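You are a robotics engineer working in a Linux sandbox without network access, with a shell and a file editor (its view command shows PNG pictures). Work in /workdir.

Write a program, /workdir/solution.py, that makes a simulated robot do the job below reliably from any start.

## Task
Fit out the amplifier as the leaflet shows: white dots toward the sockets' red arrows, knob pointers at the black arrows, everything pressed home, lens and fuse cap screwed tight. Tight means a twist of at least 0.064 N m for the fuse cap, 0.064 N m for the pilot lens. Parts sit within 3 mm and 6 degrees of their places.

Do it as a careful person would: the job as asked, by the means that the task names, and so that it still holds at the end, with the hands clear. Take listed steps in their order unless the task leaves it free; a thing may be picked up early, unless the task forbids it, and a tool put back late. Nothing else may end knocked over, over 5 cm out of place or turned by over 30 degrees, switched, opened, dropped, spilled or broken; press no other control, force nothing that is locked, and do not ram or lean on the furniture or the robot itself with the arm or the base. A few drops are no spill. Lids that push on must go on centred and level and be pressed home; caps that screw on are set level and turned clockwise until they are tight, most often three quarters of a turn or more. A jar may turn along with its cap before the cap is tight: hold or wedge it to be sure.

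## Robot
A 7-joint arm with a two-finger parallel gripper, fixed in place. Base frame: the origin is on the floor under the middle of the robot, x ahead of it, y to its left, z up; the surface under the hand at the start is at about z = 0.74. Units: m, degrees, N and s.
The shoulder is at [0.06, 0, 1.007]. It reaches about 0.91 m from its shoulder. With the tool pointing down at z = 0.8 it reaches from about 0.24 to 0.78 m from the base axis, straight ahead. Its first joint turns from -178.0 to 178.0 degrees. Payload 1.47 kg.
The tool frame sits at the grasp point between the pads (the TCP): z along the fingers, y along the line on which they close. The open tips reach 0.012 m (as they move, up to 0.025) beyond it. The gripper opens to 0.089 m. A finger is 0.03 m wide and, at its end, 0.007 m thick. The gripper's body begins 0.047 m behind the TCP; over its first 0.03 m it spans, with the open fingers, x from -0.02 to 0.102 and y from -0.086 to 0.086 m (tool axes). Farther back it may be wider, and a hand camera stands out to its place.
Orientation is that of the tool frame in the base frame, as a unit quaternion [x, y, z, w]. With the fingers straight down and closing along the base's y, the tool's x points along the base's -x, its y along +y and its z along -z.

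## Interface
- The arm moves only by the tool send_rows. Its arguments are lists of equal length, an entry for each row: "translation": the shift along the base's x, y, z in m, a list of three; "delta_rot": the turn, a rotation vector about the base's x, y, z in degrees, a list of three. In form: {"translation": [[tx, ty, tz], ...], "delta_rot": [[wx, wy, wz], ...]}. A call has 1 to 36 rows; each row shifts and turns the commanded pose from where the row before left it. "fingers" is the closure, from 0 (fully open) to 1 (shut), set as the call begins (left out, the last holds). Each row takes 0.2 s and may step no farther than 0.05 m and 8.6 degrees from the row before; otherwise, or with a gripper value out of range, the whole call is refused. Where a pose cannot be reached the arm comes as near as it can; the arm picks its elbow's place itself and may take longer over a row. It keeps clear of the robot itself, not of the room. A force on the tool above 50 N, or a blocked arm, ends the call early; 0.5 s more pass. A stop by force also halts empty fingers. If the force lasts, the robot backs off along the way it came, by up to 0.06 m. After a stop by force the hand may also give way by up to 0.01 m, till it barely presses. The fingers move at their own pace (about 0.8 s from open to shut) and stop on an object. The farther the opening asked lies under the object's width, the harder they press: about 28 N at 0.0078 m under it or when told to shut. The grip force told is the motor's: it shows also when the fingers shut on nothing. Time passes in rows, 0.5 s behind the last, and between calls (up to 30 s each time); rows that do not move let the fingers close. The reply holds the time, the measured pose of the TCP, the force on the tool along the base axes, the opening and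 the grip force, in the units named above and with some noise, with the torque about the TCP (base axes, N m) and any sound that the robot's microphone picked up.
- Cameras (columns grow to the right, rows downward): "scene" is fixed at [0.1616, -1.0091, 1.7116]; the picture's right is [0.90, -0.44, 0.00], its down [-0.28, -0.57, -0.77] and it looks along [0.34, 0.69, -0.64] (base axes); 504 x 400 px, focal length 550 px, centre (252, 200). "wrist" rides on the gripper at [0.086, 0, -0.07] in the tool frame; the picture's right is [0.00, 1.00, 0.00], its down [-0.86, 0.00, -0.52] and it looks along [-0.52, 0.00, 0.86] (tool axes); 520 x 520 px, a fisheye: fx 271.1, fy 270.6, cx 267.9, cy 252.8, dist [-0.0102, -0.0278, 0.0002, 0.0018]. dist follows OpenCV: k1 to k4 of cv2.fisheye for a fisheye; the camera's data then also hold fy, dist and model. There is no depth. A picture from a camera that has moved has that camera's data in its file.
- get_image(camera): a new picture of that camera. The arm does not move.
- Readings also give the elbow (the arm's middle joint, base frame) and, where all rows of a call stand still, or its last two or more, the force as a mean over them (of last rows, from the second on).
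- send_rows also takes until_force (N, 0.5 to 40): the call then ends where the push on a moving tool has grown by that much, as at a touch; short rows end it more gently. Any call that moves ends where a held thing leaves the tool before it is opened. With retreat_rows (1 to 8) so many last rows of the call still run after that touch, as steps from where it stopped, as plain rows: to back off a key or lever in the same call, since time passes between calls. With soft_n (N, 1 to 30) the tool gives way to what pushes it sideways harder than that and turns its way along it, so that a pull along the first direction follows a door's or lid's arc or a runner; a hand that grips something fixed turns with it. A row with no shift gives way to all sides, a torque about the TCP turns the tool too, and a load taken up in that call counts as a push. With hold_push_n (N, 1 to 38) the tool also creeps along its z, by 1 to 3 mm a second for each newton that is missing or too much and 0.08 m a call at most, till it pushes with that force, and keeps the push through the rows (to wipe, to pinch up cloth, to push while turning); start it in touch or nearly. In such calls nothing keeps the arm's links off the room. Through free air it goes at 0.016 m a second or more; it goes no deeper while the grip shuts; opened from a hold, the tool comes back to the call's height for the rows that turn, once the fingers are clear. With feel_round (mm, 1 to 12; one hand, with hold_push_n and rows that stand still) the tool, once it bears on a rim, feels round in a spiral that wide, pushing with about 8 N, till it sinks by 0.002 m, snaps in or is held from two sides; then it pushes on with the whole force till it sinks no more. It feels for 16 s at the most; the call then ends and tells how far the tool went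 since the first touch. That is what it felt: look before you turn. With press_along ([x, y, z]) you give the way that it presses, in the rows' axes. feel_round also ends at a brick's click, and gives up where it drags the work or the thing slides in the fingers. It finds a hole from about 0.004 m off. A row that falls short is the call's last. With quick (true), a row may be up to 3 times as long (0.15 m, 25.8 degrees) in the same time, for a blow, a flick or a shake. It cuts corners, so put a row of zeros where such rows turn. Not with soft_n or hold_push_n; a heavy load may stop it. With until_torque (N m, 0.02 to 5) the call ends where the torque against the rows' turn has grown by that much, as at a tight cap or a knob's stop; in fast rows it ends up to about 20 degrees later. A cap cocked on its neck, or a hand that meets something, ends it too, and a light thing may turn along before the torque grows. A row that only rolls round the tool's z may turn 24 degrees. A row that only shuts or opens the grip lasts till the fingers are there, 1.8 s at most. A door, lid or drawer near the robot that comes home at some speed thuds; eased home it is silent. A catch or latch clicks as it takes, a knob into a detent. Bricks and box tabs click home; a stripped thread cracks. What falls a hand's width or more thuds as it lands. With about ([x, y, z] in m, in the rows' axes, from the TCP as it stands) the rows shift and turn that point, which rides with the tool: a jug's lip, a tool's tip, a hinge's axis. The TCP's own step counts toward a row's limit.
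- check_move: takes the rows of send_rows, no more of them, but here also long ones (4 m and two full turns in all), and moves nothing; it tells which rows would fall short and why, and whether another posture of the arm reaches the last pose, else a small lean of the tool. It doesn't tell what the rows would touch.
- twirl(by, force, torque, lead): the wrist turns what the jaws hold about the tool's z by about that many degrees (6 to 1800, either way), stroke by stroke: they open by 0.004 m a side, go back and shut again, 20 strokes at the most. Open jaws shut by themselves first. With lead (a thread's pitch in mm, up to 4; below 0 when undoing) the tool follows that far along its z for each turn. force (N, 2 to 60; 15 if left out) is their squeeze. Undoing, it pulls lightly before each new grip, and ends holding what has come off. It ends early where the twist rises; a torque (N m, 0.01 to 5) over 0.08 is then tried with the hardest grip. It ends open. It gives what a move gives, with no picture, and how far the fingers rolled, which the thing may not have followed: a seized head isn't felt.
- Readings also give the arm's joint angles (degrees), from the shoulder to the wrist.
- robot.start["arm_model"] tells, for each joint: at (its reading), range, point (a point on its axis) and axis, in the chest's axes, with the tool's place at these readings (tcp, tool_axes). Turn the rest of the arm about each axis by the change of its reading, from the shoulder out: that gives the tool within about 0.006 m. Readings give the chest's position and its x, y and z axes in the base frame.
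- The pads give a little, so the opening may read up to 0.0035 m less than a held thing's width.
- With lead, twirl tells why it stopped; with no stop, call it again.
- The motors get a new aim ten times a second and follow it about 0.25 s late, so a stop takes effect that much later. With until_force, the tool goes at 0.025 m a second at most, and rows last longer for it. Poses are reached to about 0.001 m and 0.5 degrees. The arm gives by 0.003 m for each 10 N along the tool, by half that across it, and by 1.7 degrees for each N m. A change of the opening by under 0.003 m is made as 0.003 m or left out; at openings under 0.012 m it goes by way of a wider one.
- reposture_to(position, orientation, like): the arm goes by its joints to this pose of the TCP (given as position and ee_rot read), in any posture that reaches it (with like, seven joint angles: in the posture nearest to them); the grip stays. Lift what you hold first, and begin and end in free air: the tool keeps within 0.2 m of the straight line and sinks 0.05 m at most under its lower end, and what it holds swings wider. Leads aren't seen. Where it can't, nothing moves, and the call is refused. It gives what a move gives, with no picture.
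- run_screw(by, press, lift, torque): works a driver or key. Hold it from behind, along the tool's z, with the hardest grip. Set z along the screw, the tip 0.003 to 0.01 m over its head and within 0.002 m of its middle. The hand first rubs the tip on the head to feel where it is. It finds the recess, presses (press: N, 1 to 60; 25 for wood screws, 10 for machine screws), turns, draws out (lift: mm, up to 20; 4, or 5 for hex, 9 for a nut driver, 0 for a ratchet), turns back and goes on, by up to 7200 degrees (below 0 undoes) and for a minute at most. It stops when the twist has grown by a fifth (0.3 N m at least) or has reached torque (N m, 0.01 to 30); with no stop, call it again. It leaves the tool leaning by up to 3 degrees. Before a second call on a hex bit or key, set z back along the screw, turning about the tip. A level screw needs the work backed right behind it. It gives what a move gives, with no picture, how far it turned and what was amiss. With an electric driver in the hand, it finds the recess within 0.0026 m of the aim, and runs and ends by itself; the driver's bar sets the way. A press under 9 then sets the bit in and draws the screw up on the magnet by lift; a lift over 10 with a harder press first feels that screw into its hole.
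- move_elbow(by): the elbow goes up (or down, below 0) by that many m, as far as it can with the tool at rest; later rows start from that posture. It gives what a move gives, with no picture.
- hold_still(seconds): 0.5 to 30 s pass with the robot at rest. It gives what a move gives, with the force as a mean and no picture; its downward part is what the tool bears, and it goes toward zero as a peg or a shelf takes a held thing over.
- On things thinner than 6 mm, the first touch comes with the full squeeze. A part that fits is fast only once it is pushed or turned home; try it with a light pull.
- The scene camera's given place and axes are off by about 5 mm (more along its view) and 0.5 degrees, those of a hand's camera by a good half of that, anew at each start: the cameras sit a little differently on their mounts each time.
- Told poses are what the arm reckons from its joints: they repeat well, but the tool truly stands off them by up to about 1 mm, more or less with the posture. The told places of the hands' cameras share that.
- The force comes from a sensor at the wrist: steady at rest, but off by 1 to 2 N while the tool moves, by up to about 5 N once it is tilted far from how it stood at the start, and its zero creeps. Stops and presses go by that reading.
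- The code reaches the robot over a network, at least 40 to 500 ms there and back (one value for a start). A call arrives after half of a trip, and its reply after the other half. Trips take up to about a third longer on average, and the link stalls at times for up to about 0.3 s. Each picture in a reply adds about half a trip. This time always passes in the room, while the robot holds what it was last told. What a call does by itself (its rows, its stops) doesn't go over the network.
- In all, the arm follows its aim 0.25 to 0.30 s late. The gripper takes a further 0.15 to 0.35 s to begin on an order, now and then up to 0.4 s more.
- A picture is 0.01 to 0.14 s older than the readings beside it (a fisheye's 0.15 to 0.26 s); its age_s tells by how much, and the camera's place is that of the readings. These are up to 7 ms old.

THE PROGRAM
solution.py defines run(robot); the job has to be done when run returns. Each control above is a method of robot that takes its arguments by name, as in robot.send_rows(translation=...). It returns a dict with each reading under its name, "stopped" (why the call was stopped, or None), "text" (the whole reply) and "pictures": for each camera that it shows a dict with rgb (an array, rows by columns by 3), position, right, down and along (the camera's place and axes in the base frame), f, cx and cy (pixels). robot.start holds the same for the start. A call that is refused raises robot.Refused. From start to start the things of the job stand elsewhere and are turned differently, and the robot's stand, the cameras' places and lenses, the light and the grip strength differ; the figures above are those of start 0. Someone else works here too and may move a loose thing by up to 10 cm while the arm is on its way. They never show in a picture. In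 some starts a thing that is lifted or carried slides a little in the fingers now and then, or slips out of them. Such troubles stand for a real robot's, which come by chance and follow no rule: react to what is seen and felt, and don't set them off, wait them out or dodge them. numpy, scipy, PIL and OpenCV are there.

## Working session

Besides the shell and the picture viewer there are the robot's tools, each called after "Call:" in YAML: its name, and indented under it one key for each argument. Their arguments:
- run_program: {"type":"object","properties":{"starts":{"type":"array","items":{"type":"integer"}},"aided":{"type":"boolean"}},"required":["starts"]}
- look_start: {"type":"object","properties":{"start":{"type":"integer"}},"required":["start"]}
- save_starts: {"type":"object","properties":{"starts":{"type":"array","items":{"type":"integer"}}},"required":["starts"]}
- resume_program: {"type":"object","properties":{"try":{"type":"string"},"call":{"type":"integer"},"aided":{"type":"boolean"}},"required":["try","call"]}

Start 0 reads:
clock: 0.0
position: [0.4228, 0.0476, 1.0519]
ee_rot: [0.0, 1.0, 0.002, 0.0]
force: [0.0, 0.2, 0.0]
moment: [-0.02, 0.01, 0.0]
grip_width: 0.0887
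finger_force: 0.1
joint angles: [81.7, -45.2, -51.9, 122.3, -33.8, 89.6, -140.0]
elbow: [0.074, -0.1891, 1.2359]
chest position: [-0.0001, 0.0, 1.007]
chest axes: [[1.0, -0.0002, 0.0], [0.0002, 1.0, 0.0], [0.0, 0.0, 1.0]]
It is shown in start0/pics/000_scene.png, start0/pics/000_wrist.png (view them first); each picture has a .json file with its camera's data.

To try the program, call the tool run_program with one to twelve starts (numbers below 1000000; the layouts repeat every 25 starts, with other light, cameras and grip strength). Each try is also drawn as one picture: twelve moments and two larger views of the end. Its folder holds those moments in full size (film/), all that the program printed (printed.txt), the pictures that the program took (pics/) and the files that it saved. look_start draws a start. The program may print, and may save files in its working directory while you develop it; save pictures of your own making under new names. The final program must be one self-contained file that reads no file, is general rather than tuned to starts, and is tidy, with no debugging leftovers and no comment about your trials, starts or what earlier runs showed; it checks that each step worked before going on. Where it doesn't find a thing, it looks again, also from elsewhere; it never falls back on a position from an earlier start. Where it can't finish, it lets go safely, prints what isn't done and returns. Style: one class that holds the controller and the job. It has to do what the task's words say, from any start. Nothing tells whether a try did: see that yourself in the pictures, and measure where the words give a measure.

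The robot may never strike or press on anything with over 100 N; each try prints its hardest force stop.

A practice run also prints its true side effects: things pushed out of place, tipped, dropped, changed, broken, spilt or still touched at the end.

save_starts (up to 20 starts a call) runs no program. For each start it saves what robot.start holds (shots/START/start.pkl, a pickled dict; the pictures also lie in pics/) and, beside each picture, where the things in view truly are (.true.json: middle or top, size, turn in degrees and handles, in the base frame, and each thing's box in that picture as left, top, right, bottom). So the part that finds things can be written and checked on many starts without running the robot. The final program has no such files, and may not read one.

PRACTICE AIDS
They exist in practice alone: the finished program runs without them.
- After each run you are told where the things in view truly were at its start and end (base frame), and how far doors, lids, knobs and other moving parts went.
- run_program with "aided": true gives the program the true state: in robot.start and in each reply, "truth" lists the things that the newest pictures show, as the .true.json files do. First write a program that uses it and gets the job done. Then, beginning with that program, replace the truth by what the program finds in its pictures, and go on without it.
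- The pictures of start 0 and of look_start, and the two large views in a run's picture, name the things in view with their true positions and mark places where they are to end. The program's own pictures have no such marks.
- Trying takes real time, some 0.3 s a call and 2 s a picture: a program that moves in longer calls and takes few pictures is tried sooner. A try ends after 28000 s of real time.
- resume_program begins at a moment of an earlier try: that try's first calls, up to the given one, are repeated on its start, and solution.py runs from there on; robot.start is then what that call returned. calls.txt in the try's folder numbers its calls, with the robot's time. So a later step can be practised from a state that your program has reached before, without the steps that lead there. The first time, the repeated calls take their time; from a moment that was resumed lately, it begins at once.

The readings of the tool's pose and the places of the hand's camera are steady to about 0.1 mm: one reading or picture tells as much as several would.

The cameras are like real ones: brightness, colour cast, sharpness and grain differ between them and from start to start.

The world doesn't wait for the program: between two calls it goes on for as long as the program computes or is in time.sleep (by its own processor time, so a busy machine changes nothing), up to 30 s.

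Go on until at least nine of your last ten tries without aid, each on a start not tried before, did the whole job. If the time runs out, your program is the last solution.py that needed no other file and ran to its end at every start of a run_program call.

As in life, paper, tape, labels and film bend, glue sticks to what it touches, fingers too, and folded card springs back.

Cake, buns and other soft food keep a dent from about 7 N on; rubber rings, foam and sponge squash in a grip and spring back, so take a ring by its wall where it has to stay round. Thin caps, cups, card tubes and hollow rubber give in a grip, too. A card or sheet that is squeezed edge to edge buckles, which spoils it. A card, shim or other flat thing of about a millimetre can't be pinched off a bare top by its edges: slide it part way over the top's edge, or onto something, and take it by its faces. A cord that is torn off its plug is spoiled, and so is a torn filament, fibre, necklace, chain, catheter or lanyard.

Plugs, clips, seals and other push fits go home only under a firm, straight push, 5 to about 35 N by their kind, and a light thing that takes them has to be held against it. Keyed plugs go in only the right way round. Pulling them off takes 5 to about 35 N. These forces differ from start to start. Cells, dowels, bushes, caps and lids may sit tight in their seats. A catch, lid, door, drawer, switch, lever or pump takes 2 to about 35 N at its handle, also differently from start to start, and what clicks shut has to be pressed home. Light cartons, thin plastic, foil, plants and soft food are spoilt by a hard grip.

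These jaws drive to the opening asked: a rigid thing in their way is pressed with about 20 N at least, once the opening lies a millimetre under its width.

```bash
cd /workdir; ls -laR . | head -50; cat start0/pics/*.json; nproc; python3 -c "import cv2, scipy, numpy; print(cv2.__version__, scipy.__version__, numpy.__version__)"
```

```text
.:
total 16
drwxr-xr-x  4 agent agent 4096 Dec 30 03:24 .
drwxr-xr-x 22 root  root  4096 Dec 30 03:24 ..
drwxr-xr-x  2 agent agent 4096 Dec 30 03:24 pics
drwxr-xr-x  3 agent agent 4096 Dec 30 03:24 start0

./pics:
total 8
drwxr-xr-x 2 agent agent 4096 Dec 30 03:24 .
drwxr-xr-x 4 agent agent 4096 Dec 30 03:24 ..

./start0:
total 12
drwxr-xr-x 3 agent agent 4096 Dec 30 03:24 .
drwxr-xr-x 4 agent agent 4096 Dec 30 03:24 ..
drwxr-xr-x 2 agent agent 4096 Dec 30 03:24 pics

./start0/pics:
total 720
drwxr-xr-x 2 agent agent   4096 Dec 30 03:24 .
drwxr-xr-x 3 agent agent   4096 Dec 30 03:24 ..
-rw-r--r-- 1 agent agent    199 Jan  1  1970 000_scene.json
-rw-r--r-- 1 agent agent 357442 Jan  1  1970 000_scene.png
-rw-r--r-- 1 agent agent    272 Jan  1  1970 000_wrist.json
-rw-r--r-- 1 agent agent 357947 Jan  1  1970 000_wrist.png
{"position": [0.1616, -1.0091, 1.7116], "right": [0.8971, -0.4417, 0.0], "down": [-0.2818, -0.5723, -0.7701], "along": [0.3402, 0.6909, -0.6379], "f": 549.5, "cx": 252.0, "cy": 200.0, "age_s": 0.066}{"position": [0.3363, 0.0479, 1.1222], "right": [-0.0013, 1.0, 0.0039], "down": [0.8555, -0.0009, 0.5178], "along": [0.5178, 0.004, -0.8554], "f": 271.1, "cx": 267.9, "cy": 252.8, "fy": 270.6, "dist": [-0.0102, -0.0278, 0.0002, 0.0018], "model": "fisheye", "age_s": 0.162}2
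4.12.0 1.16.1 2.3.5
```

View /workdir/start0/pics/000_scene.png

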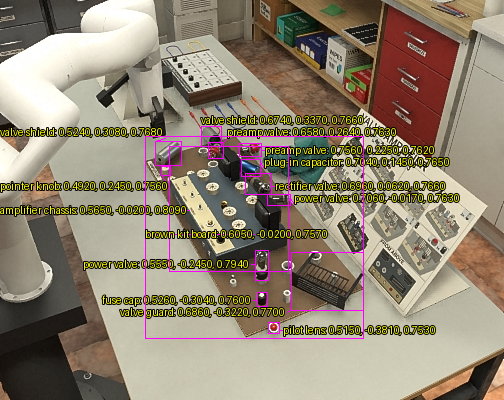

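View /workdir/start0/pics/000_wrist.png

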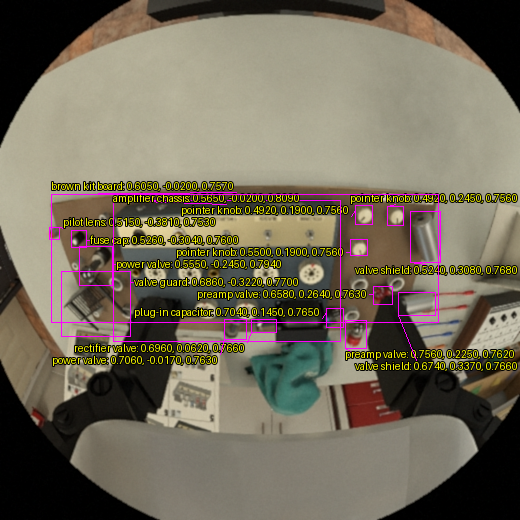

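Call:
save_starts:
  starts: [0,1,2,3,4,5,6,7,8,9,10,11,12,13,14,15,16,17,18,19]

```text
shots/0: start.pkl, pics/000_scene.true.json, pics/000_wrist.true.json
shots/1: start.pkl, pics/000_scene.true.json, pics/000_wrist.true.json
shots/2: start.pkl, pics/000_scene.true.json, pics/000_wrist.true.json
shots/3: start.pkl, pics/000_scene.true.json, pics/000_wrist.true.json
shots/4: start.pkl, pics/000_scene.true.json, pics/000_wrist.true.json
shots/5: start.pkl, pics/000_scene.true.json, pics/000_wrist.true.json
shots/6: start.pkl, pics/000_scene.true.json, pics/000_wrist.true.json
shots/7: start.pkl, pics/000_scene.true.json, pics/000_wrist.true.json
shots/8: start.pkl, pics/000_scene.true.json, pics/000_wrist.true.json
shots/9: start.pkl, pics/000_scene.true.json, pics/000_wrist.true.json
shots/10: start.pkl, pics/000_scene.true.json, pics/000_wrist.true.json
shots/11: start.pkl, pics/000_scene.true.json, pics/000_wrist.true.json
shots/12: start.pkl, pics/000_scene.true.json, pics/000_wrist.true.json
shots/13: start.pkl, pics/000_scene.true.json, pics/000_wrist.true.json
shots/14: start.pkl, pics/000_scene.true.json, pics/000_wrist.true.json
shots/15: start.pkl, pics/000_scene.true.json, pics/000_wrist.true.json
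shots/16: start.pkl, pics/000_scene.true.json, pics/000_wrist.true.json
shots/17: start.pkl, pics/000_scene.true.json, pics/000_wrist.true.json
shots/18: start.pkl, pics/000_scene.true.json, pics/000_wrist.true.json
shots/19: start.pkl, pics/000_scene.true.json, pics/000_wrist.true.json
```

Call:
look_start:
  start: 1

```text
clock: 0.0
position: [0.2307, -0.3894, 1.0508]
ee_rot: [0.0, 1.0, 0.001, 0.0]
force: [-0.2, 0.0, -0.1]
moment: [0.01, -0.03, 0.0]
grip_width: 0.0888
finger_force: 0.1
joint angles: [-66.1, -10.5, -0.2, 114.4, 0.0, 76.1, 113.7]
elbow: [0.059, 0.0011, 1.305]
chest position: [0.0002, -0.0001, 1.0071]
chest axes: [[1.0, -0.0002, 0.0], [0.0002, 1.0, 0.0], [0.0, 0.0, 1.0]]
pictures: runs/002_start1/pics/000_scene.png, runs/002_start1/pics/000_wrist.png
```

```bash
cd /workdir; ls -R shots/0 runs; python3 -c "
import json
for c in ['scene','wrist']:
    d=json.load(open('shots/0/pics/000_%s.true.json'%c))
    print(c, type(d))
    if isinstance(d,dict):
        for k,v in d.items():
            if isinstance(v,list):
                for x in v: print(k,x)
            else: print(k,v)
    else:
        for x in d: print(x)
"
python3 -c "
import pickle
d=pickle.load(open('shots/0/start.pkl','rb'))
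for k,v in d.items():
    if k!='pictures': print(k,v)
    else:
        for c,p in v.items(): print(c,{a:(b if a!='rgb' else b.shape) for a,b in p.items()})
"
```

```text
runs:
002_start1

runs/002_start1:
pics

runs/002_start1/pics:
000_scene.json
000_scene.png
000_wrist.json
000_wrist.png

shots/0:
pics
start.pkl

shots/0/pics:
000_scene.json
000_scene.png
000_scene.true.json
000_wrist.json
000_wrist.png
000_wrist.true.json
scene <class 'dict'>
time_s 0.0
things {'name': 'plug-in capacitor', 'centre': [0.704, 0.145, 0.765], 'size': [0.033, 0.033, 0.08], 'yaw': 27.0, 'tilt': 90, 'foot_top_z': [0.745, 0.784], 'box': [241, 159, 260, 176]}
things {'name': 'rectifier valve', 'centre': [0.696, 0.062, 0.766], 'size': [0.038, 0.038, 0.099], 'yaw': 23.0, 'tilt': 86, 'foot_top_z': [0.739, 0.792], 'box': [245, 173, 271, 194]}
things {'name': 'preamp valve', 'centre': [0.756, 0.225, 0.762], 'size': [0.031, 0.031, 0.07], 'yaw': -95.0, 'tilt': 90, 'foot_top_z': [0.743, 0.781], 'box': [239, 143, 261, 156]}
things {'name': 'preamp valve', 'centre': [0.658, 0.264, 0.763], 'size': [0.031, 0.031, 0.07], 'yaw': -31.0, 'tilt': 93, 'foot_top_z': [0.743, 0.783], 'box': [208, 142, 223, 158]}
things {'name': 'power valve', 'centre': [0.706, -0.017, 0.763], 'size': [0.031, 0.031, 0.09], 'yaw': 64.0, 'tilt': 91, 'foot_top_z': [0.744, 0.782], 'box': [267, 194, 290, 205]}
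things {'name': 'power valve', 'centre': [0.555, -0.245, 0.794], 'size': [0.031, 0.031, 0.09], 'yaw': -80.0, 'tilt': 0, 'foot_top_z': [0.749, 0.839], 'box': [255, 250, 268, 280]}
things {'name': 'valve shield', 'centre': [0.524, 0.308, 0.768], 'size': [0.039, 0.039, 0.078], 'yaw': 122.0, 'tilt': 90, 'foot_top_z': [0.746, 0.789], 'box': [155, 141, 181, 165]}
things {'name': 'valve shield', 'centre': [0.674, 0.337, 0.766], 'size': [0.039, 0.039, 0.078], 'yaw': 123.0, 'tilt': 101, 'foot_top_z': [0.737, 0.795], 'box': [201, 126, 221, 146]}
things {'name': 'valve guard', 'centre': [0.686, -0.322, 0.77], 'size': [0.136, 0.044, 0.101], 'yaw': -60.0, 'tilt': 90, 'foot_top_z': [0.748, 0.792], 'box': [291, 252, 363, 310]}
things {'name': 'fuse cap', 'centre': [0.526, -0.304, 0.76], 'size': [0.021, 0.021, 0.024], 'yaw': 91.0, 'tilt': 0, 'foot_top_z': [0.748, 0.772], 'box': [257, 292, 267, 306]}
things {'name': 'pilot lens', 'centre': [0.515, -0.381, 0.753], 'size': [0.021, 0.021, 0.019], 'yaw': -43.0, 'tilt': 27, 'foot_top_z': [0.738, 0.768], 'box': [268, 322, 279, 333]}
things {'name': 'pointer knob', 'centre': [0.55, 0.19, 0.756], 'size': [0.023, 0.023, 0.017], 'yaw': -65.0, 'tilt': 0, 'foot_top_z': [0.748, 0.765]}
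things {'name': 'pointer knob', 'centre': [0.492, 0.19, 0.756], 'size': [0.023, 0.023, 0.017], 'yaw': -130.0, 'tilt': 0, 'foot_top_z': [0.748, 0.765]}
things {'name': 'pointer knob', 'centre': [0.492, 0.245, 0.756], 'size': [0.023, 0.023, 0.017], 'yaw': -80.0, 'tilt': 0, 'foot_top_z': [0.748, 0.765], 'box': [161, 166, 170, 175]}
things {'name': 'amplifier chassis', 'centre': [0.565, -0.02, 0.809], 'size': [0.32, 0.19, 0.122], 'yaw': -90.0, 'tilt': 0, 'foot_top_z': [0.748, 0.87], 'box': [169, 146, 288, 271]}
things {'name': 'brown kit board', 'centre': [0.605, -0.02, 0.757], 'size': [0.7, 0.3, 0.034], 'yaw': -90.0, 'tilt': 0, 'foot_top_z': [0.74, 0.774], 'box': [145, 136, 363, 338]}
wrist <class 'dict'>
time_s 0.0
things {'name': 'plug-in capacitor', 'centre': [0.704, 0.145, 0.765], 'size': [0.033, 0.033, 0.08], 'yaw': 27.0, 'tilt': 90, 'foot_top_z': [0.745, 0.784], 'box': [326, 308, 343, 327]}
things {'name': 'rectifier valve', 'centre': [0.696, 0.062, 0.766], 'size': [0.038, 0.038, 0.099], 'yaw': 23.0, 'tilt': 86, 'foot_top_z': [0.739, 0.792], 'box': [251, 319, 276, 332]}
things {'name': 'preamp valve', 'centre': [0.756, 0.225, 0.762], 'size': [0.031, 0.031, 0.07], 'yaw': -95.0, 'tilt': 90, 'foot_top_z': [0.743, 0.781], 'box': [345, 320, 366, 348]}
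things {'name': 'preamp valve', 'centre': [0.658, 0.264, 0.763], 'size': [0.031, 0.031, 0.07], 'yaw': -31.0, 'tilt': 93, 'foot_top_z': [0.743, 0.783], 'box': [373, 286, 392, 304]}
things {'name': 'power valve', 'centre': [0.706, -0.017, 0.763], 'size': [0.031, 0.031, 0.09], 'yaw': 64.0, 'tilt': 91, 'foot_top_z': [0.744, 0.782], 'box': [224, 319, 246, 339]}
things {'name': 'power valve', 'centre': [0.555, -0.245, 0.794], 'size': [0.031, 0.031, 0.09], 'yaw': -80.0, 'tilt': 0, 'foot_top_z': [0.749, 0.839], 'box': [79, 246, 112, 285]}
things {'name': 'valve shield', 'centre': [0.524, 0.308, 0.768], 'size': [0.039, 0.039, 0.078], 'yaw': 122.0, 'tilt': 90, 'foot_top_z': [0.746, 0.789], 'box': [410, 211, 440, 262]}
things {'name': 'valve shield', 'centre': [0.674, 0.337, 0.766], 'size': [0.039, 0.039, 0.078], 'yaw': 123.0, 'tilt': 101, 'foot_top_z': [0.737, 0.795], 'box': [398, 292, 435, 315]}
things {'name': 'valve guard', 'centre': [0.686, -0.322, 0.77], 'size': [0.136, 0.044, 0.101], 'yaw': -60.0, 'tilt': 90, 'foot_top_z': [0.748, 0.792], 'box': [61, 271, 130, 336]}
things {'name': 'fuse cap', 'centre': [0.526, -0.304, 0.76], 'size': [0.021, 0.021, 0.024], 'yaw': 91.0, 'tilt': 0, 'foot_top_z': [0.748, 0.772], 'box': [71, 230, 86, 247]}
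things {'name': 'pilot lens', 'centre': [0.515, -0.381, 0.753], 'size': [0.021, 0.021, 0.019], 'yaw': -43.0, 'tilt': 27, 'foot_top_z': [0.738, 0.768], 'box': [49, 227, 59, 239]}
things {'name': 'pointer knob', 'centre': [0.55, 0.19, 0.756], 'size': [0.023, 0.023, 0.017], 'yaw': -65.0, 'tilt': 0, 'foot_top_z': [0.748, 0.765], 'box': [350, 239, 367, 255]}
things {'name': 'pointer knob', 'centre': [0.492, 0.19, 0.756], 'size': [0.023, 0.023, 0.017], 'yaw': -130.0, 'tilt': 0, 'foot_top_z': [0.748, 0.765], 'box': [355, 205, 372, 224]}
things {'name': 'pointer knob', 'centre': [0.492, 0.245, 0.756], 'size': [0.023, 0.023, 0.017], 'yaw': -80.0, 'tilt': 0, 'foot_top_z': [0.748, 0.765], 'box': [387, 206, 403, 225]}
things {'name': 'amplifier chassis', 'centre': [0.565, -0.02, 0.809], 'size': [0.32, 0.19, 0.122], 'yaw': -90.0, 'tilt': 0, 'foot_top_z': [0.748, 0.87], 'box': [113, 200, 340, 341]}
things {'name': 'brown kit board', 'centre': [0.605, -0.02, 0.757], 'size': [0.7, 0.3, 0.034], 'yaw': -90.0, 'tilt': 0, 'foot_top_z': [0.74, 0.774], 'box': [51, 194, 438, 322]}
stopped None
text clock: 0.0
position: [0.4228, 0.0476, 1.0519]
ee_rot: [0.0, 1.0, 0.002, 0.0]
force: [0.0, 0.2, 0.0]
moment: [-0.02, 0.01, 0.0]
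grip_width: 0.0887
finger_force: 0.1
joint angles: [81.7, -45.2, -51.9, 122.3, -33.8, 89.6, -140.0]
elbow: [0.074, -0.1891, 1.2359]
chest position: [-0.0001, 0.0, 1.007]
chest axes: [[1.0, -0.0002, 0.0], [0.0002, 1.0, 0.0], [0.0, 0.0, 1.0]]
clock 0.0
position [0.4228, 0.0476, 1.0519]
ee_rot [0.0, 1.0, 0.002, 0.0]
force [0.0, 0.2, 0.0]
moment [-0.02, 0.01, 0.0]
grip_width 0.0887
finger_force 0.1
joint angles [81.7, -45.2, -51.9, 122.3, -33.8, 89.6, -140.0]
elbow [0.074, -0.1891, 1.2359]
chest position [-0.0001, 0.0, 1.007]
chest axes [[1.0, -0.0002, 0.0], [0.0002, 1.0, 0.0], [0.0, 0.0, 1.0]]
scene {'position': array([ 0.1616, -1.0091,  1.7116]), 'right': array([ 0.8971, -0.4417,  0.    ]), 'down': array([-0.2818, -0.5723, -0.7701]), 'along': array([ 0.3402,  0.6909, -0.6379]), 'f': 549.5, 'cx': 252.0, 'cy': 200.0, 'age_s': 0.066, 'rgb': (400, 504, 3)}
wrist {'position': array([0.3363, 0.0479, 1.1222]), 'right': array([-0.0013,  1.    ,  0.0039]), 'down': array([ 0.8555, -0.0009,  0.5178]), 'along': array([ 0.5178,  0.004 , -0.8554]), 'f': 271.1, 'cx': 267.9, 'cy': 252.8, 'fy': 270.6, 'dist': array([-0.0102, -0.0278,  0.0002,  0.0018]), 'model': 'fisheye', 'age_s': 0.162, 'rgb': (520, 520, 3)}
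arm_model {'at': [81.71, -45.23, -51.88, 122.29, -33.78, 89.56, -140.01], 'range': [[-175.0, 175.0], [-116.0, 118.0], [-175.0, 175.0], [-3.0, 181.0], [-175.0, 175.0], [-95.0, 178.0], [-175.0, 175.0]], 'point': [[0.06, 0.0, 0.0], [0.06, 0.0, 0.0], [0.03, -0.2058, 0.2064], [0.0742, -0.1892, 0.2294], [0.3646, -0.0018, 0.2917], [0.3646, -0.0018, 0.2917], [0.4227, 0.0474, 0.1948]], 'axis': [[0.0, 0.0, 1.0], [-0.9896, 0.1441, 0.0], [-0.1023, -0.7025, 0.7043], [-0.5311, 0.6373, 0.5585], [0.7657, 0.6431, -0.0058], [-0.6431, 0.7657, 0.003], [-0.0004, 0.0035, -1.0]], 'slides': [False, False, False, False, False, False, False], 'tcp': [0.4226, 0.0479, 0.045], 'tool_axes': [[-1.0, -0.0007, 0.0004], [-0.0007, 1.0, 0.0035], [-0.0004, 0.0035, -1.0]]}
```

View /workdir/runs/002_start1/pics/000_scene.png

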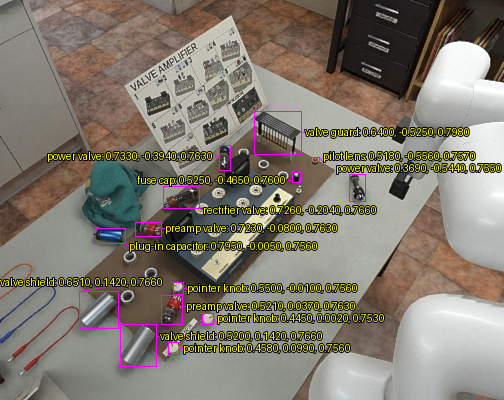

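View /workdir/runs/002_start1/pics/000_wrist.png

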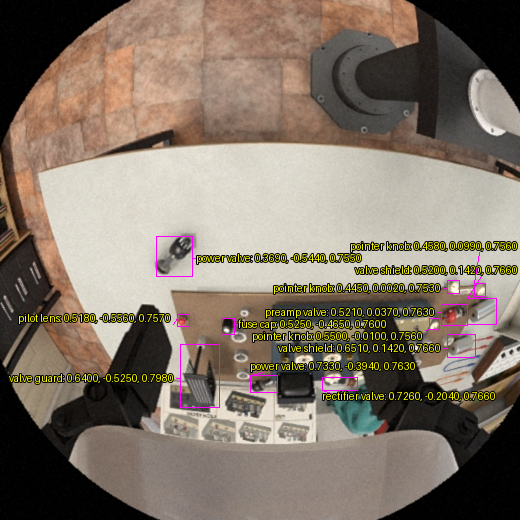

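Call:
save_starts:
  starts: [20,21,22,23,24,25,26,27,28,29]

```text
shots/20: start.pkl, pics/000_scene.true.json, pics/000_wrist.true.json
shots/21: start.pkl, pics/000_scene.true.json, pics/000_wrist.true.json
shots/22: start.pkl, pics/000_scene.true.json, pics/000_wrist.true.json
shots/23: start.pkl, pics/000_scene.true.json, pics/000_wrist.true.json
shots/24: start.pkl, pics/000_scene.true.json, pics/000_wrist.true.json
shots/25: start.pkl, pics/000_scene.true.json, pics/000_wrist.true.json
shots/26: start.pkl, pics/000_scene.true.json, pics/000_wrist.true.json
shots/27: start.pkl, pics/000_scene.true.json, pics/000_wrist.true.json
shots/28: start.pkl, pics/000_scene.true.json, pics/000_wrist.true.json
shots/29: start.pkl, pics/000_scene.true.json, pics/000_wrist.true.json
```

```bash
cd /workdir; mkdir -p tmp; cat > tools_sheet.py <<'E'
import pickle,cv2,numpy as np,json,sys
ims=[]
for s in range(12):
    d=pickle.load(open(f'shots/{s}/start.pkl','rb'))
    im=d['pictures']['scene']['rgb'][:,:,::-1].copy()
    cv2.putText(im,str(s),(5,25),0,0.9,(0,255,255),2)
    ims.append(im)
cv2.imwrite('tmp/sheet.png',np.vstack([np.hstack(ims[i*4:i*4+4]) for i in range(3)]))
E
python3 tools_sheet.py
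python3 -c "
import json
for s in range(20):
    T={}
    for c in ['scene','wrist']:
        for t in json.load(open('shots/%d/pics/000_%s.true.json'%(s,c)))['things']:
            T[(t['name'],tuple(t['centre']))]=t
    if s<6:
      print('---',s)
      for k in sorted(T): t=T[k]; print('  ',t['name'],t['centre'],t['size'],t['yaw'],t.get('tilt'),t['foot_top_z'],{a:b for a,b in t.items() if a not in ('name','centre','size','yaw','tilt','foot_top_z','box')} or '')
"
```

```text
--- 0
   amplifier chassis [0.565, -0.02, 0.809] [0.32, 0.19, 0.122] -90.0 0 [0.748, 0.87] 
   brown kit board [0.605, -0.02, 0.757] [0.7, 0.3, 0.034] -90.0 0 [0.74, 0.774] 
   fuse cap [0.526, -0.304, 0.76] [0.021, 0.021, 0.024] 91.0 0 [0.748, 0.772] 
   pilot lens [0.515, -0.381, 0.753] [0.021, 0.021, 0.019] -43.0 27 [0.738, 0.768] 
   plug-in capacitor [0.704, 0.145, 0.765] [0.033, 0.033, 0.08] 27.0 90 [0.745, 0.784] 
   pointer knob [0.492, 0.19, 0.756] [0.023, 0.023, 0.017] -130.0 0 [0.748, 0.765] 
   pointer knob [0.492, 0.245, 0.756] [0.023, 0.023, 0.017] -80.0 0 [0.748, 0.765] 
   pointer knob [0.55, 0.19, 0.756] [0.023, 0.023, 0.017] -65.0 0 [0.748, 0.765] 
   power valve [0.555, -0.245, 0.794] [0.031, 0.031, 0.09] -80.0 0 [0.749, 0.839] 
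   power valve [0.706, -0.017, 0.763] [0.031, 0.031, 0.09] 64.0 91 [0.744, 0.782] 
   preamp valve [0.658, 0.264, 0.763] [0.031, 0.031, 0.07] -31.0 93 [0.743, 0.783] 
   preamp valve [0.756, 0.225, 0.762] [0.031, 0.031, 0.07] -95.0 90 [0.743, 0.781] 
   rectifier valve [0.696, 0.062, 0.766] [0.038, 0.038, 0.099] 23.0 86 [0.739, 0.792] 
   valve guard [0.686, -0.322, 0.77] [0.136, 0.044, 0.101] -60.0 90 [0.748, 0.792] 
   valve shield [0.524, 0.308, 0.768] [0.039, 0.039, 0.078] 122.0 90 [0.746, 0.789] 
   valve shield [0.674, 0.337, 0.766] [0.039, 0.039, 0.078] 123.0 101 [0.737, 0.795] 
--- 1
   fuse cap [0.525, -0.465, 0.76] [0.021, 0.021, 0.024] -145.0 0 [0.748, 0.772] 
   pilot lens [0.518, -0.556, 0.757] [0.021, 0.021, 0.019] -38.0 0 [0.748, 0.767] 
   plug-in capacitor [0.795, -0.005, 0.756] [0.033, 0.033, 0.08] -56.0 90 [0.733, 0.779] 
   pointer knob [0.445, 0.002, 0.753] [0.023, 0.023, 0.017] 156.0 26 [0.738, 0.767] 
   pointer knob [0.458, 0.099, 0.756] [0.023, 0.023, 0.017] -119.0 0 [0.748, 0.765] 
   pointer knob [0.55, -0.01, 0.756] [0.023, 0.023, 0.017] -65.0 0 [0.748, 0.765] 
   power valve [0.369, -0.544, 0.755] [0.031, 0.031, 0.09] -131.0 91 [0.737, 0.774] 
   power valve [0.733, -0.394, 0.763] [0.031, 0.031, 0.09] -145.0 91 [0.744, 0.782] 
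   preamp valve [0.521, 0.037, 0.763] [0.031, 0.031, 0.07] -176.0 93 [0.743, 0.783] 
   preamp valve [0.723, -0.08, 0.763] [0.031, 0.031, 0.07] 104.0 93 [0.743, 0.783] 
   rectifier valve [0.726, -0.204, 0.766] [0.038, 0.038, 0.099] -10.0 86 [0.739, 0.792] 
   valve guard [0.64, -0.525, 0.798] [0.136, 0.044, 0.101] 0.0 0 [0.748, 0.849] 
   valve shield [0.52, 0.142, 0.766] [0.039, 0.039, 0.078] 97.0 80 [0.74, 0.791] 
   valve shield [0.651, 0.142, 0.766] [0.039, 0.039, 0.078] 85.0 80 [0.74, 0.791] 
--- 2
   fuse cap [0.567, -0.33, 0.76] [0.021, 0.021, 0.024] -5.0 0 [0.748, 0.772] 
   pilot lens [0.576, -0.403, 0.75] [0.021, 0.021, 0.019] 165.0 139 [0.733, 0.766] 
   plug-in capacitor [0.65, 0.244, 0.765] [0.033, 0.033, 0.08] -116.0 90 [0.743, 0.786] 
   pointer knob [0.497, 0.28, 0.753] [0.023, 0.023, 0.017] 21.0 32 [0.738, 0.768] 
   pointer knob [0.532, 0.226, 0.756] [0.023, 0.023, 0.017] -144.0 0 [0.748, 0.765] 
   pointer knob [0.589, 0.218, 0.756] [0.023, 0.023, 0.017] -74.0 0 [0.748, 0.765] 
   power valve [0.593, -0.272, 0.763] [0.031, 0.031, 0.09] 63.0 91 [0.745, 0.781] 
   power valve [0.754, -0.126, 0.763] [0.031, 0.031, 0.09] 148.0 91 [0.744, 0.782] 
   preamp valve [0.649, 0.317, 0.763] [0.031, 0.031, 0.07] 74.0 93 [0.743, 0.783] 
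   preamp valve [0.691, 0.175, 0.763] [0.031, 0.031, 0.07] -76.0 93 [0.743, 0.783] 
   rectifier valve [0.772, -0.187, 0.766] [0.038, 0.038, 0.099] -59.0 86 [0.739, 0.792] 
   valve guard [0.69, -0.325, 0.798] [0.136, 0.044, 0.101] 0.0 0 [0.748, 0.849] 
   valve shield [0.565, 0.288, 0.768] [0.039, 0.039, 0.078] -112.0 90 [0.746, 0.789] 
   valve shield [0.77, 0.265, 0.768] [0.039, 0.039, 0.078] -121.0 90 [0.746, 0.789] 
--- 3
   amplifier chassis [0.615, -0.17, 0.809] [0.32, 0.19, 0.122] -90.0 0 [0.748, 0.87] 
   cartridge fuse [0.54, -0.38, 0.764] [0.006, 0.006, 0.032] -90.0 0 [0.748, 0.78] 
   fuse cap [0.554, -0.424, 0.76] [0.021, 0.021, 0.024] 20.0 0 [0.748, 0.772] 
   pilot lens [0.504, -0.523, 0.754] [0.021, 0.021, 0.019] 133.0 32 [0.739, 0.768] 
   plug-in capacitor [0.77, -0.022, 0.765] [0.033, 0.033, 0.08] 23.0 90 [0.744, 0.785] 
   pointer knob [0.527, 0.021, 0.756] [0.023, 0.023, 0.017] 43.0 0 [0.748, 0.765] 
   pointer knob [0.577, 0.08, 0.756] [0.023, 0.023, 0.017] 61.0 0 [0.748, 0.765] 
   pointer knob [0.612, 0.019, 0.756] [0.023, 0.023, 0.017] 65.0 0 [0.748, 0.765] 
   power valve [0.536, -0.347, 0.763] [0.031, 0.031, 0.09] 84.0 91 [0.741, 0.785] 
   power valve [0.767, -0.107, 0.763] [0.031, 0.031, 0.09] -96.0 91 [0.744, 0.782] 
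   preamp valve [0.695, 0.028, 0.763] [0.031, 0.031, 0.07] 80.0 93 [0.744, 0.782] 
   preamp valve [0.703, 0.143, 0.763] [0.031, 0.031, 0.07] 170.0 93 [0.744, 0.782] 
   rectifier valve [0.786, -0.284, 0.766] [0.038, 0.038, 0.099] 136.0 86 [0.739, 0.792] 
   valve guard [0.69, -0.475, 0.798] [0.136, 0.044, 0.101] 0.0 0 [0.748, 0.849] 
   valve shield [0.5, 0.308, 0.76] [0.039, 0.039, 0.078] 106.0 90 [0.74, 0.779] 
   valve shield [0.798, 0.145, 0.767] [0.039, 0.039, 0.078] 118.0 90 [0.745, 0.789] 
--- 4
   amplifier chassis [0.565, -0.22, 0.809] [0.32, 0.19, 0.122] -90.0 0 [0.748, 0.87] 
   fuse cap [0.49, -0.48, 0.76] [0.021, 0.021, 0.024] -90.0 0 [0.748, 0.772] 
   pilot lens [0.492, -0.622, 0.75] [0.021, 0.021, 0.019] 174.0 90 [0.736, 0.765] 
   plug-in capacitor [0.811, 0.116, 0.757] [0.033, 0.033, 0.08] 66.0 90 [0.739, 0.774] 
   pointer knob [0.469, 0.047, 0.756] [0.023, 0.023, 0.017] 10.0 0 [0.748, 0.765] 
   pointer knob [0.476, -0.019, 0.756] [0.023, 0.023, 0.017] 16.0 0 [0.748, 0.765] 
   pointer knob [0.538, 0.032, 0.756] [0.023, 0.023, 0.017] 62.0 0 [0.748, 0.765] 
   power valve [0.444, -0.475, 0.761] [0.031, 0.031, 0.09] -108.0 100 [0.735, 0.787] 
   power valve [0.58, -0.495, 0.763] [0.031, 0.031, 0.09] -67.0 91 [0.744, 0.782] 
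   preamp valve [0.47, 0.116, 0.763] [0.031, 0.031, 0.07] -152.0 94 [0.743, 0.783] 
   preamp valve [0.707, -0.049, 0.763] [0.031, 0.031, 0.07] -7.0 93 [0.743, 0.783] 
   rectifier valve [0.727, -0.27, 0.766] [0.038, 0.038, 0.099] -46.0 86 [0.739, 0.793] 
   valve guard [0.64, -0.525, 0.798] [0.136, 0.044, 0.101] 0.0 0 [0.748, 0.849] 
   valve shield [0.563, 0.101, 0.768] [0.039, 0.039, 0.078] -126.0 90 [0.746, 0.789] 
   valve shield [0.697, 0.119, 0.767] [0.039, 0.039, 0.078] 154.0 90 [0.745, 0.789] 
--- 5
   amplifier chassis [0.565, -0.02, 0.809] [0.32, 0.19, 0.122] -90.0 0 [0.748, 0.87] 
   brown kit board [0.605, -0.02, 0.757] [0.7, 0.3, 0.034] -90.0 0 [0.74, 0.774] 
   fuse cap [0.464, -0.283, 0.76] [0.021, 0.021, 0.024] -176.0 0 [0.748, 0.772] 
   pilot lens [0.403, -0.273, 0.75] [0.021, 0.021, 0.019] 35.0 0 [0.74, 0.759] 
   plug-in capacitor [0.585, 0.258, 0.765] [0.033, 0.033, 0.08] -179.0 90 [0.746, 0.783] 
   pointer knob [0.441, 0.109, 0.749] [0.023, 0.023, 0.017] 178.0 0 [0.74, 0.757] 
   pointer knob [0.492, 0.245, 0.756] [0.023, 0.023, 0.017] -80.0 0 [0.748, 0.765] 
   pointer knob [0.537, 0.184, 0.756] [0.023, 0.023, 0.017] -93.0 0 [0.748, 0.765] 
   power valve [0.529, -0.228, 0.763] [0.031, 0.031, 0.09] 126.0 91 [0.744, 0.782] 
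   power valve [0.689, -0.149, 0.763] [0.031, 0.031, 0.09] -174.0 91 [0.744, 0.782] 
   preamp valve [0.65, 0.241, 0.763] [0.031, 0.031, 0.07] 65.0 92 [0.74, 0.786] 
   preamp valve [0.687, 0.274, 0.763] [0.031, 0.031, 0.07] 165.0 93 [0.743, 0.783] 
   rectifier valve [0.706, -0.214, 0.766] [0.038, 0.038, 0.099] 163.0 86 [0.743, 0.788] 
   valve guard [0.61, -0.33, 0.77] [0.136, 0.044, 0.101] 7.0 90 [0.748, 0.792] 
   valve shield [0.42, 0.485, 0.76] [0.039, 0.039, 0.078] 105.0 90 [0.733, 0.786] 
   valve shield [0.699, 0.326, 0.767] [0.039, 0.039, 0.078] -115.0 90 [0.745, 0.789] 
```

View /workdir/tmp/sheet.png

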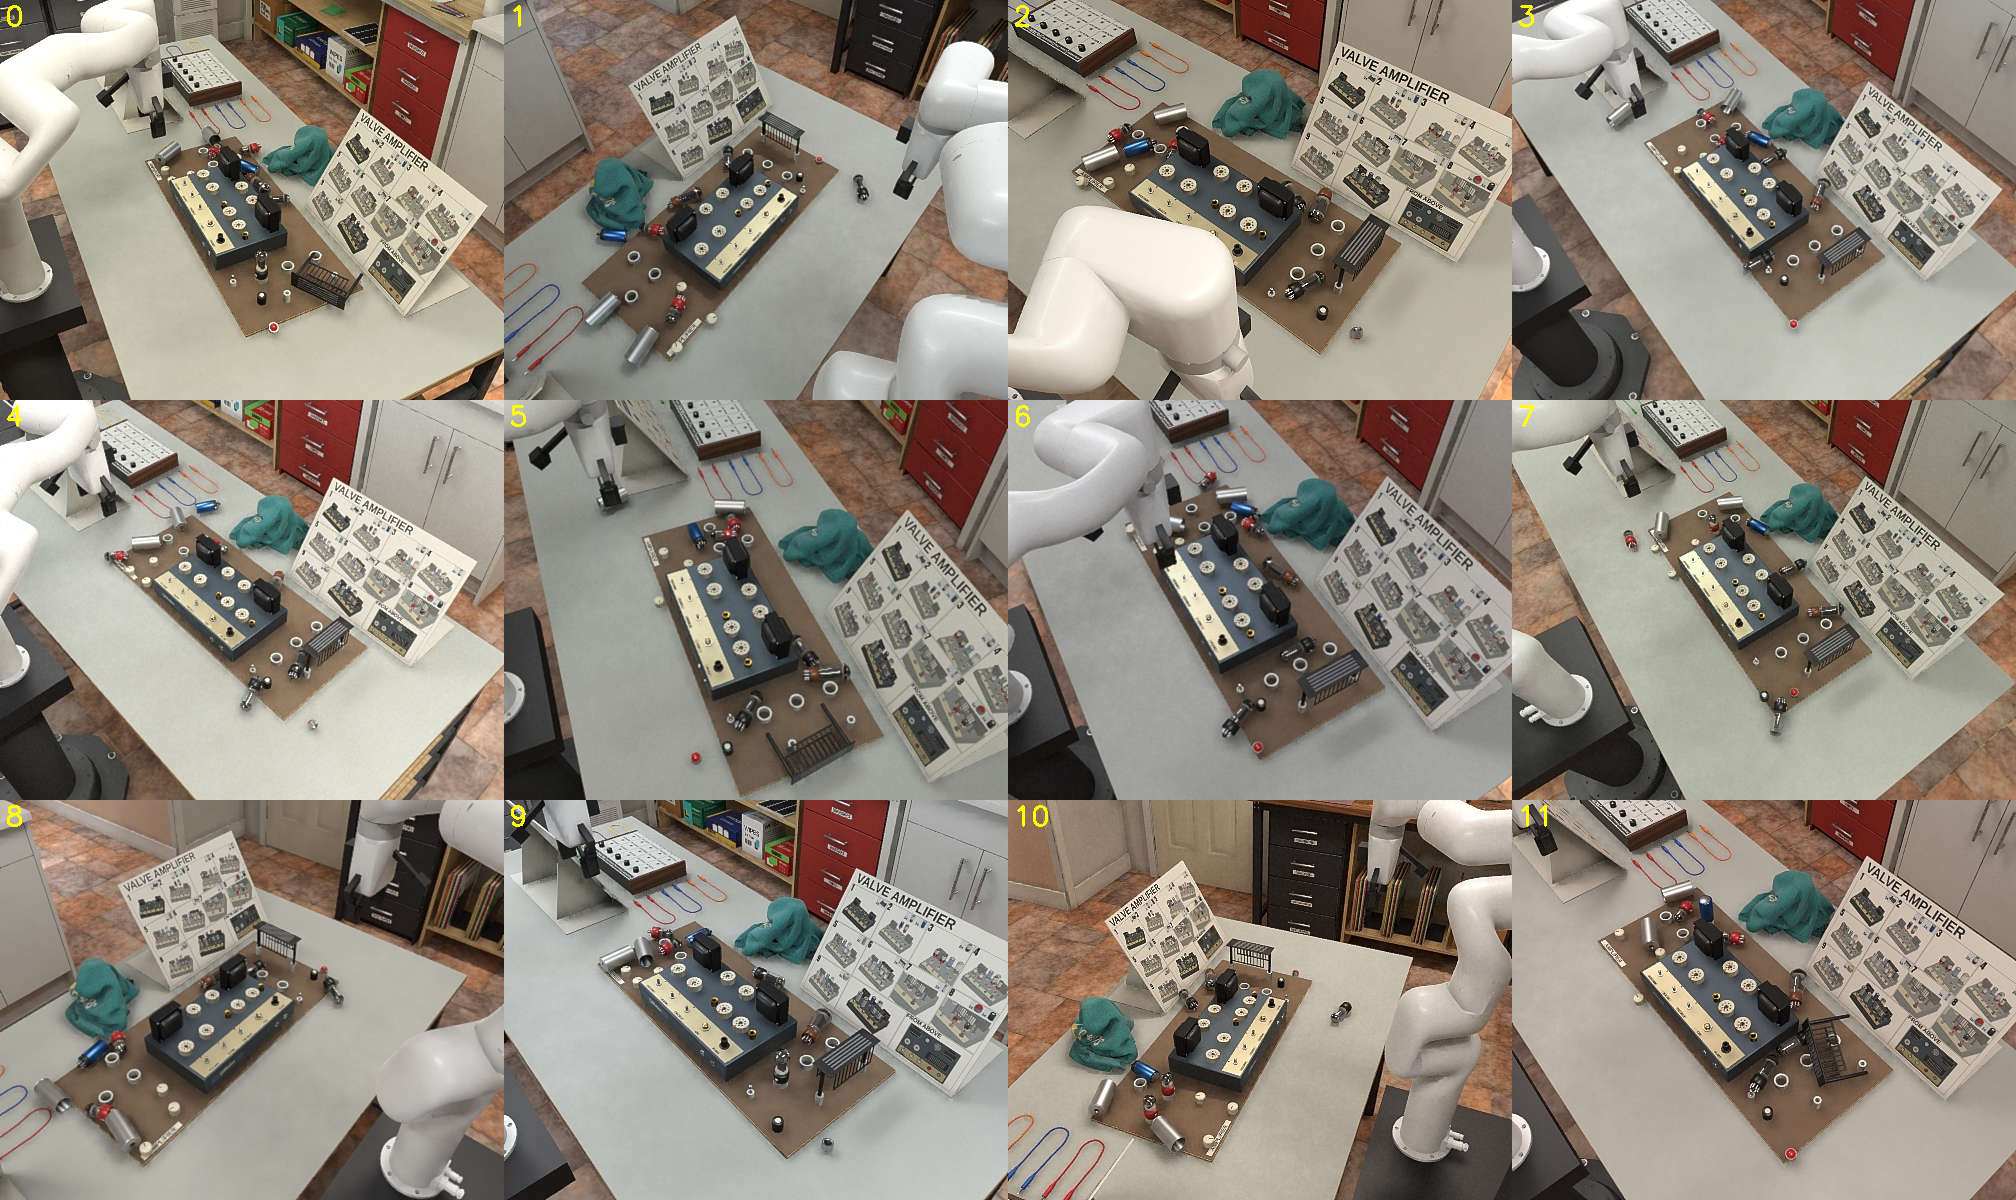

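```bash
cd /workdir; python3 -c "
import json,pickle
for s in range(30):
    T={}
    for c in ['scene','wrist']:
        for t in json.load(open('shots/%d/pics/000_%s.true.json'%(s,c)))['things']:
            T[(t['name'],tuple(t['centre']))]=t
    d=pickle.load(open('shots/%d/start.pkl'%s,'rb'))
    ab={'amplifier chassis':'CH','brown kit board':'BD','fuse cap':'cap','pilot lens':'lens','plug-in capacitor':'C','pointer knob':'k','power valve':'P','preamp valve':'p','rectifier valve':'R','valve guard':'G','valve shield':'S','cartridge fuse':'f'}
    print(s,d['position'],' '.join('%s(%d,%d|%d)'%(ab.get(k[0],k[0]),k[1][0]*1000,k[1][1]*1000,T[k].get('tilt',-1)) for k in sorted(T)))
"
```

```text
0 [0.4228, 0.0476, 1.0519] CH(565,-20|0) BD(605,-20|0) cap(526,-304|0) lens(515,-381|27) C(704,145|90) k(492,190|0) k(492,245|0) k(550,190|0) P(555,-245|0) P(706,-17|91) p(658,264|93) p(756,225|90) R(696,62|86) G(686,-322|90) S(524,308|90) S(674,337|101)
1 [0.2307, -0.3894, 1.0508] cap(525,-465|0) lens(518,-556|0) C(795,-5|90) k(445,2|26) k(458,99|0) k(550,-10|0) P(369,-544|91) P(733,-394|91) p(521,37|93) p(723,-80|93) R(726,-204|86) G(640,-525|0) S(520,142|80) S(651,142|80)
2 [0.2798, -0.3374, 1.061] cap(567,-330|0) lens(576,-403|139) C(650,244|90) k(497,280|32) k(532,226|0) k(589,218|0) P(593,-272|91) P(754,-126|91) p(649,317|93) p(691,175|93) R(772,-187|86) G(690,-325|0) S(565,288|90) S(770,265|90)
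3 [0.4594, 0.0558, 1.0468] CH(615,-170|0) f(540,-380|0) cap(554,-424|0) lens(504,-523|32) C(770,-22|90) k(527,21|0) k(577,80|0) k(612,19|0) P(536,-347|91) P(767,-107|91) p(695,28|93) p(703,143|93) R(786,-284|86) G(690,-475|0) S(500,308|90) S(798,145|90)
4 [0.3905, -0.0322, 1.0942] CH(565,-220|0) cap(490,-480|0) lens(492,-622|90) C(811,116|90) k(469,47|0) k(476,-19|0) k(538,32|0) P(444,-475|100) P(580,-495|91) p(470,116|94) p(707,-49|93) R(727,-270|86) G(640,-525|0) S(563,101|90) S(697,119|90)
5 [0.4047, 0.1577, 1.0736] CH(565,-20|0) BD(605,-20|0) cap(464,-283|0) lens(403,-273|0) C(585,258|90) k(441,109|0) k(492,245|0) k(537,184|0) P(529,-228|91) P(689,-149|91) p(650,241|92) p(687,274|93) R(706,-214|86) G(610,-330|90) S(420,485|90) S(699,326|90)
6 [0.4402, -0.0367, 1.0457] CH(565,-20|0) BD(605,-20|0) cap(510,-280|0) lens(462,-351|0) C(743,197|90) k(458,290|0) k(492,190|0) k(550,190|0) P(455,-283|90) P(642,-213|91) p(712,360|93) p(729,141|93) R(715,-19|86) G(640,-325|0) S(549,258|90) S(735,265|90)
7 [0.4267, 0.2733, 1.0416] CH(565,30|0) f(490,-180|0) cap(457,-265|0) lens(522,-296|0) C(736,191|90) k(441,183|0) k(442,296|0) k(550,240|0) P(457,-323|102) P(737,1|91) p(394,368|93) p(625,255|0) R(720,-165|86) G(640,-275|0) S(495,353|90) S(718,315|90)
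8 [0.3561, -0.2211, 1.0909] CH(565,-20|0) cap(515,-334|0) lens(513,-383|0) C(740,231|90) k(471,305|0) k(496,207|0) k(550,190|0) P(442,-315|101) P(655,-243|91) p(601,309|93) p(725,165|93) R(711,-149|86) G(640,-325|0) S(531,310|90) S(717,348|90)
9 [0.4365, 0.2164, 1.0765] CH(565,-20|0) BD(605,-20|0) cap(482,-316|0) lens(523,-400|166) C(707,238|90) k(492,190|0) k(492,245|0) k(550,190|0) P(555,-245|0) P(736,0|91) p(623,251|93) p(638,320|93) R(703,-193|86) G(640,-325|0) S(495,291|90) S(560,272|90)
10 [0.2883, -0.3618, 1.113] cap(533,-405|0) lens(513,-481|27) C(714,69|90) k(469,90|0) k(479,193|0) k(550,90|0) P(333,-345|91) P(745,-225|93) p(625,105|0) p(625,180|0) R(731,-336|86) G(640,-425|0) S(563,215|90) S(750,181|90)
11 [0.4225, 0.3186, 1.0821] cap(490,-280|0) lens(473,-368|0) C(700,205|0) k(442,114|0) k(507,305|0) k(550,190|0) P(537,-212|91) P(634,-199|91) p(668,264|93) p(707,118|93) R(727,-99|86) G(681,-268|82) S(559,247|90) S(694,328|90)
12 [0.4063, -0.1545, 1.053] CH(565,-20|0) BD(605,-20|0) cap(500,-295|0) lens(490,-332|0) C(700,205|0) k(447,208|30) k(496,343|0) k(561,171|0) P(555,-205|91) P(625,-245|0) p(625,280|0) p(703,142|93) R(718,-70|86) G(700,-341|90) S(614,352|82) S(683,306|90)
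13 [0.4071, 0.0367, 1.0988] CH(615,30|0) BD(655,30|0) cap(509,-223|0) lens(506,-275|0) C(834,270|91) k(521,337|0) k(560,258|0) k(600,240|0) P(571,-284|91) P(792,-43|91) p(513,263|93) p(641,296|94) R(714,-199|86) G(707,-280|90) S(756,321|90) S(767,410|90)
14 [0.4052, 0.3171, 1.0294] CH(635,20|0) amplifier leaflet(323,304|0) cap(698,260|0) lens(674,366|0) C(603,-225|90) k(651,-219|0) k(697,-175|0) k(708,-245|0) P(432,114|92) P(645,245|0) p(396,-251|92) p(506,-354|93) R(517,72|86) G(526,297|87) S(433,-329|100) S(676,-312|90)
15 [0.2387, -0.3461, 1.0723] CH(491,-378|0) BD(520,-407|0) cap(268,-552|0) lens(224,-602|0) C(724,-337|90) k(528,-125|0) k(629,-219|0) k(633,-100|0) P(325,-530|0) P(575,-545|93) p(670,-14|93) p(693,-262|0) R(640,-471|86) G(329,-647|0) S(711,-134|90) S(865,-233|90)
16 [0.4344, 0.2635, 1.1273] CH(565,80|0) cap(527,-159|0) lens(534,-234|0) C(707,263|90) k(498,380|0) k(505,303|0) k(550,290|0) P(664,-348|91) P(691,20|91) p(548,430|114) p(599,283|93) R(667,-152|87) G(640,-225|0) S(657,443|81) S(705,360|90)
17 [0.3789, 0.0986, 1.0829] CH(565,-20|0) BD(605,-20|0) cap(490,-280|0) lens(490,-332|0) C(719,146|90) k(476,325|0) k(477,176|0) k(550,190|0) P(485,-498|91) P(746,-81|91) p(636,312|93) p(670,209|93) R(620,-202|87) G(622,-313|90) S(533,240|90) S(764,300|80)
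18 [0.3837, 0.0783, 1.0771] CH(565,80|0) BD(605,80|0) cap(477,-193|0) lens(470,-257|0) C(738,223|90) k(469,277|0) k(491,442|0) k(550,290|0) P(536,-204|91) P(739,-9|91) p(583,371|92) p(780,393|82) R(716,77|86) G(618,-169|87) S(468,352|90) S(695,455|90)
19 [0.4076, -0.345, 1.0346] CH(615,-120|0) BD(655,-120|0) cap(511,-383|0) lens(545,-466|0) C(728,49|90) k(533,171|0) k(553,83|0) k(600,90|0) P(418,-513|91) P(803,-339|90) p(612,143|93) p(646,94|93) R(770,-193|86) G(580,-409|90) S(594,215|90) S(721,172|90)
20 [0.4013, -0.1426, 1.0485] CH(565,-70|0) BD(605,-70|0) cap(463,-334|0) lens(455,-426|30) C(644,110|90) k(443,176|0) k(469,226|0) k(526,116|0) P(555,-295|0) P(705,-185|91) p(643,197|93) p(834,168|93) R(710,-256|86) G(663,-353|90) S(671,300|90) S(752,287|101)
21 [0.4091, -0.0071, 1.087] CH(615,-170|0) cap(510,-442|0) lens(522,-504|0) C(717,26|90) k(542,95|0) k(566,24|0) k(594,71|0) P(390,-357|91) P(742,-338|91) p(650,27|93) p(902,133|92) R(756,-179|86) G(690,-475|0) S(537,163|90) S(736,148|90)
22 [0.3562, -0.3749, 1.09] cap(500,-367|0) lens(494,-469|0) C(738,158|91) k(440,56|0) k(486,201|0) k(523,71|0) P(447,-349|101) P(733,-27|91) p(425,94|91) p(693,42|93) R(730,-230|86) G(640,-425|0) S(627,383|90) S(744,225|90)
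23 [0.469, 0.2483, 1.1091] cap(490,-380|0) lens(465,-442|0) C(708,46|90) k(445,150|27) k(492,90|0) k(550,90|0) P(537,-370|91) P(733,-183|91) p(657,144|93) p(738,172|93) R(717,-315|86) red patch lead(701,327|-1) G(667,-432|90) S(474,245|81) S(549,223|90)
24 [0.4024, 0.2284, 1.0915] CH(565,180|0) BD(605,180|0) cap(513,-91|0) lens(495,-166|0) C(720,329|90) k(459,385|0) k(501,463|0) k(550,390|0) P(348,-60|91) P(701,141|91) p(439,485|79) p(612,436|93) R(654,-61|86) G(723,-10|90) S(595,508|90) S(696,511|90)
25 [0.4461, -0.1225, 1.0366] CH(565,-20|0) BD(605,-20|0) cap(526,-304|0) lens(515,-381|27) C(704,145|90) k(492,190|0) k(492,245|0) k(550,190|0) P(555,-245|0) P(706,-17|91) p(658,264|93) p(756,225|90) R(696,62|86) G(686,-322|90) S(524,308|90) S(674,337|101)
26 [0.3295, -0.2884, 1.0203] CH(565,-220|0) BD(605,-220|0) cap(525,-465|0) lens(518,-556|0) C(795,-5|90) k(445,2|26) k(458,99|0) k(550,-10|0) P(369,-544|91) P(733,-394|91) p(521,37|93) p(723,-80|93) R(726,-204|86) G(640,-525|0) S(520,142|80) S(651,142|80)
27 [0.4217, -0.3271, 1.0616] cap(567,-330|0) lens(576,-403|139) C(650,244|90) k(497,280|32) k(532,226|0) k(589,218|0) P(593,-272|91) P(754,-126|91) p(649,317|93) p(691,175|93) R(772,-187|86) G(690,-325|0) S(565,288|90) S(770,265|90)
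28 [0.3867, 0.0614, 1.0849] CH(615,-170|0) cap(554,-424|0) lens(504,-523|32) C(770,-22|90) k(527,21|0) k(577,80|0) k(612,19|0) P(536,-347|91) P(767,-107|91) p(695,28|93) p(703,143|93) R(786,-284|86) G(690,-475|0) S(500,308|90) S(798,145|90)
29 [0.4216, -0.1912, 1.0849] CH(565,-220|0) BD(605,-220|0) cap(490,-480|0) lens(493,-622|90) C(811,117|90) k(469,47|0) k(476,-19|0) k(538,32|0) P(444,-475|100) P(580,-495|91) p(470,116|94) p(707,-49|93) R(727,-269|86) G(640,-525|0) S(563,101|90) S(697,119|90)
```

```bash
cd /workdir; python3 -c "
import pickle,cv2,numpy as np
d=pickle.load(open('shots/2/start.pkl','rb'))
im=d['pictures']['scene']['rgb'][:,:,::-1]
cv2.imwrite('tmp/a.png',cv2.resize(im,None,fx=3,fy=3,interpolation=cv2.INTER_CUBIC))
"
```

```text
(no output)
```

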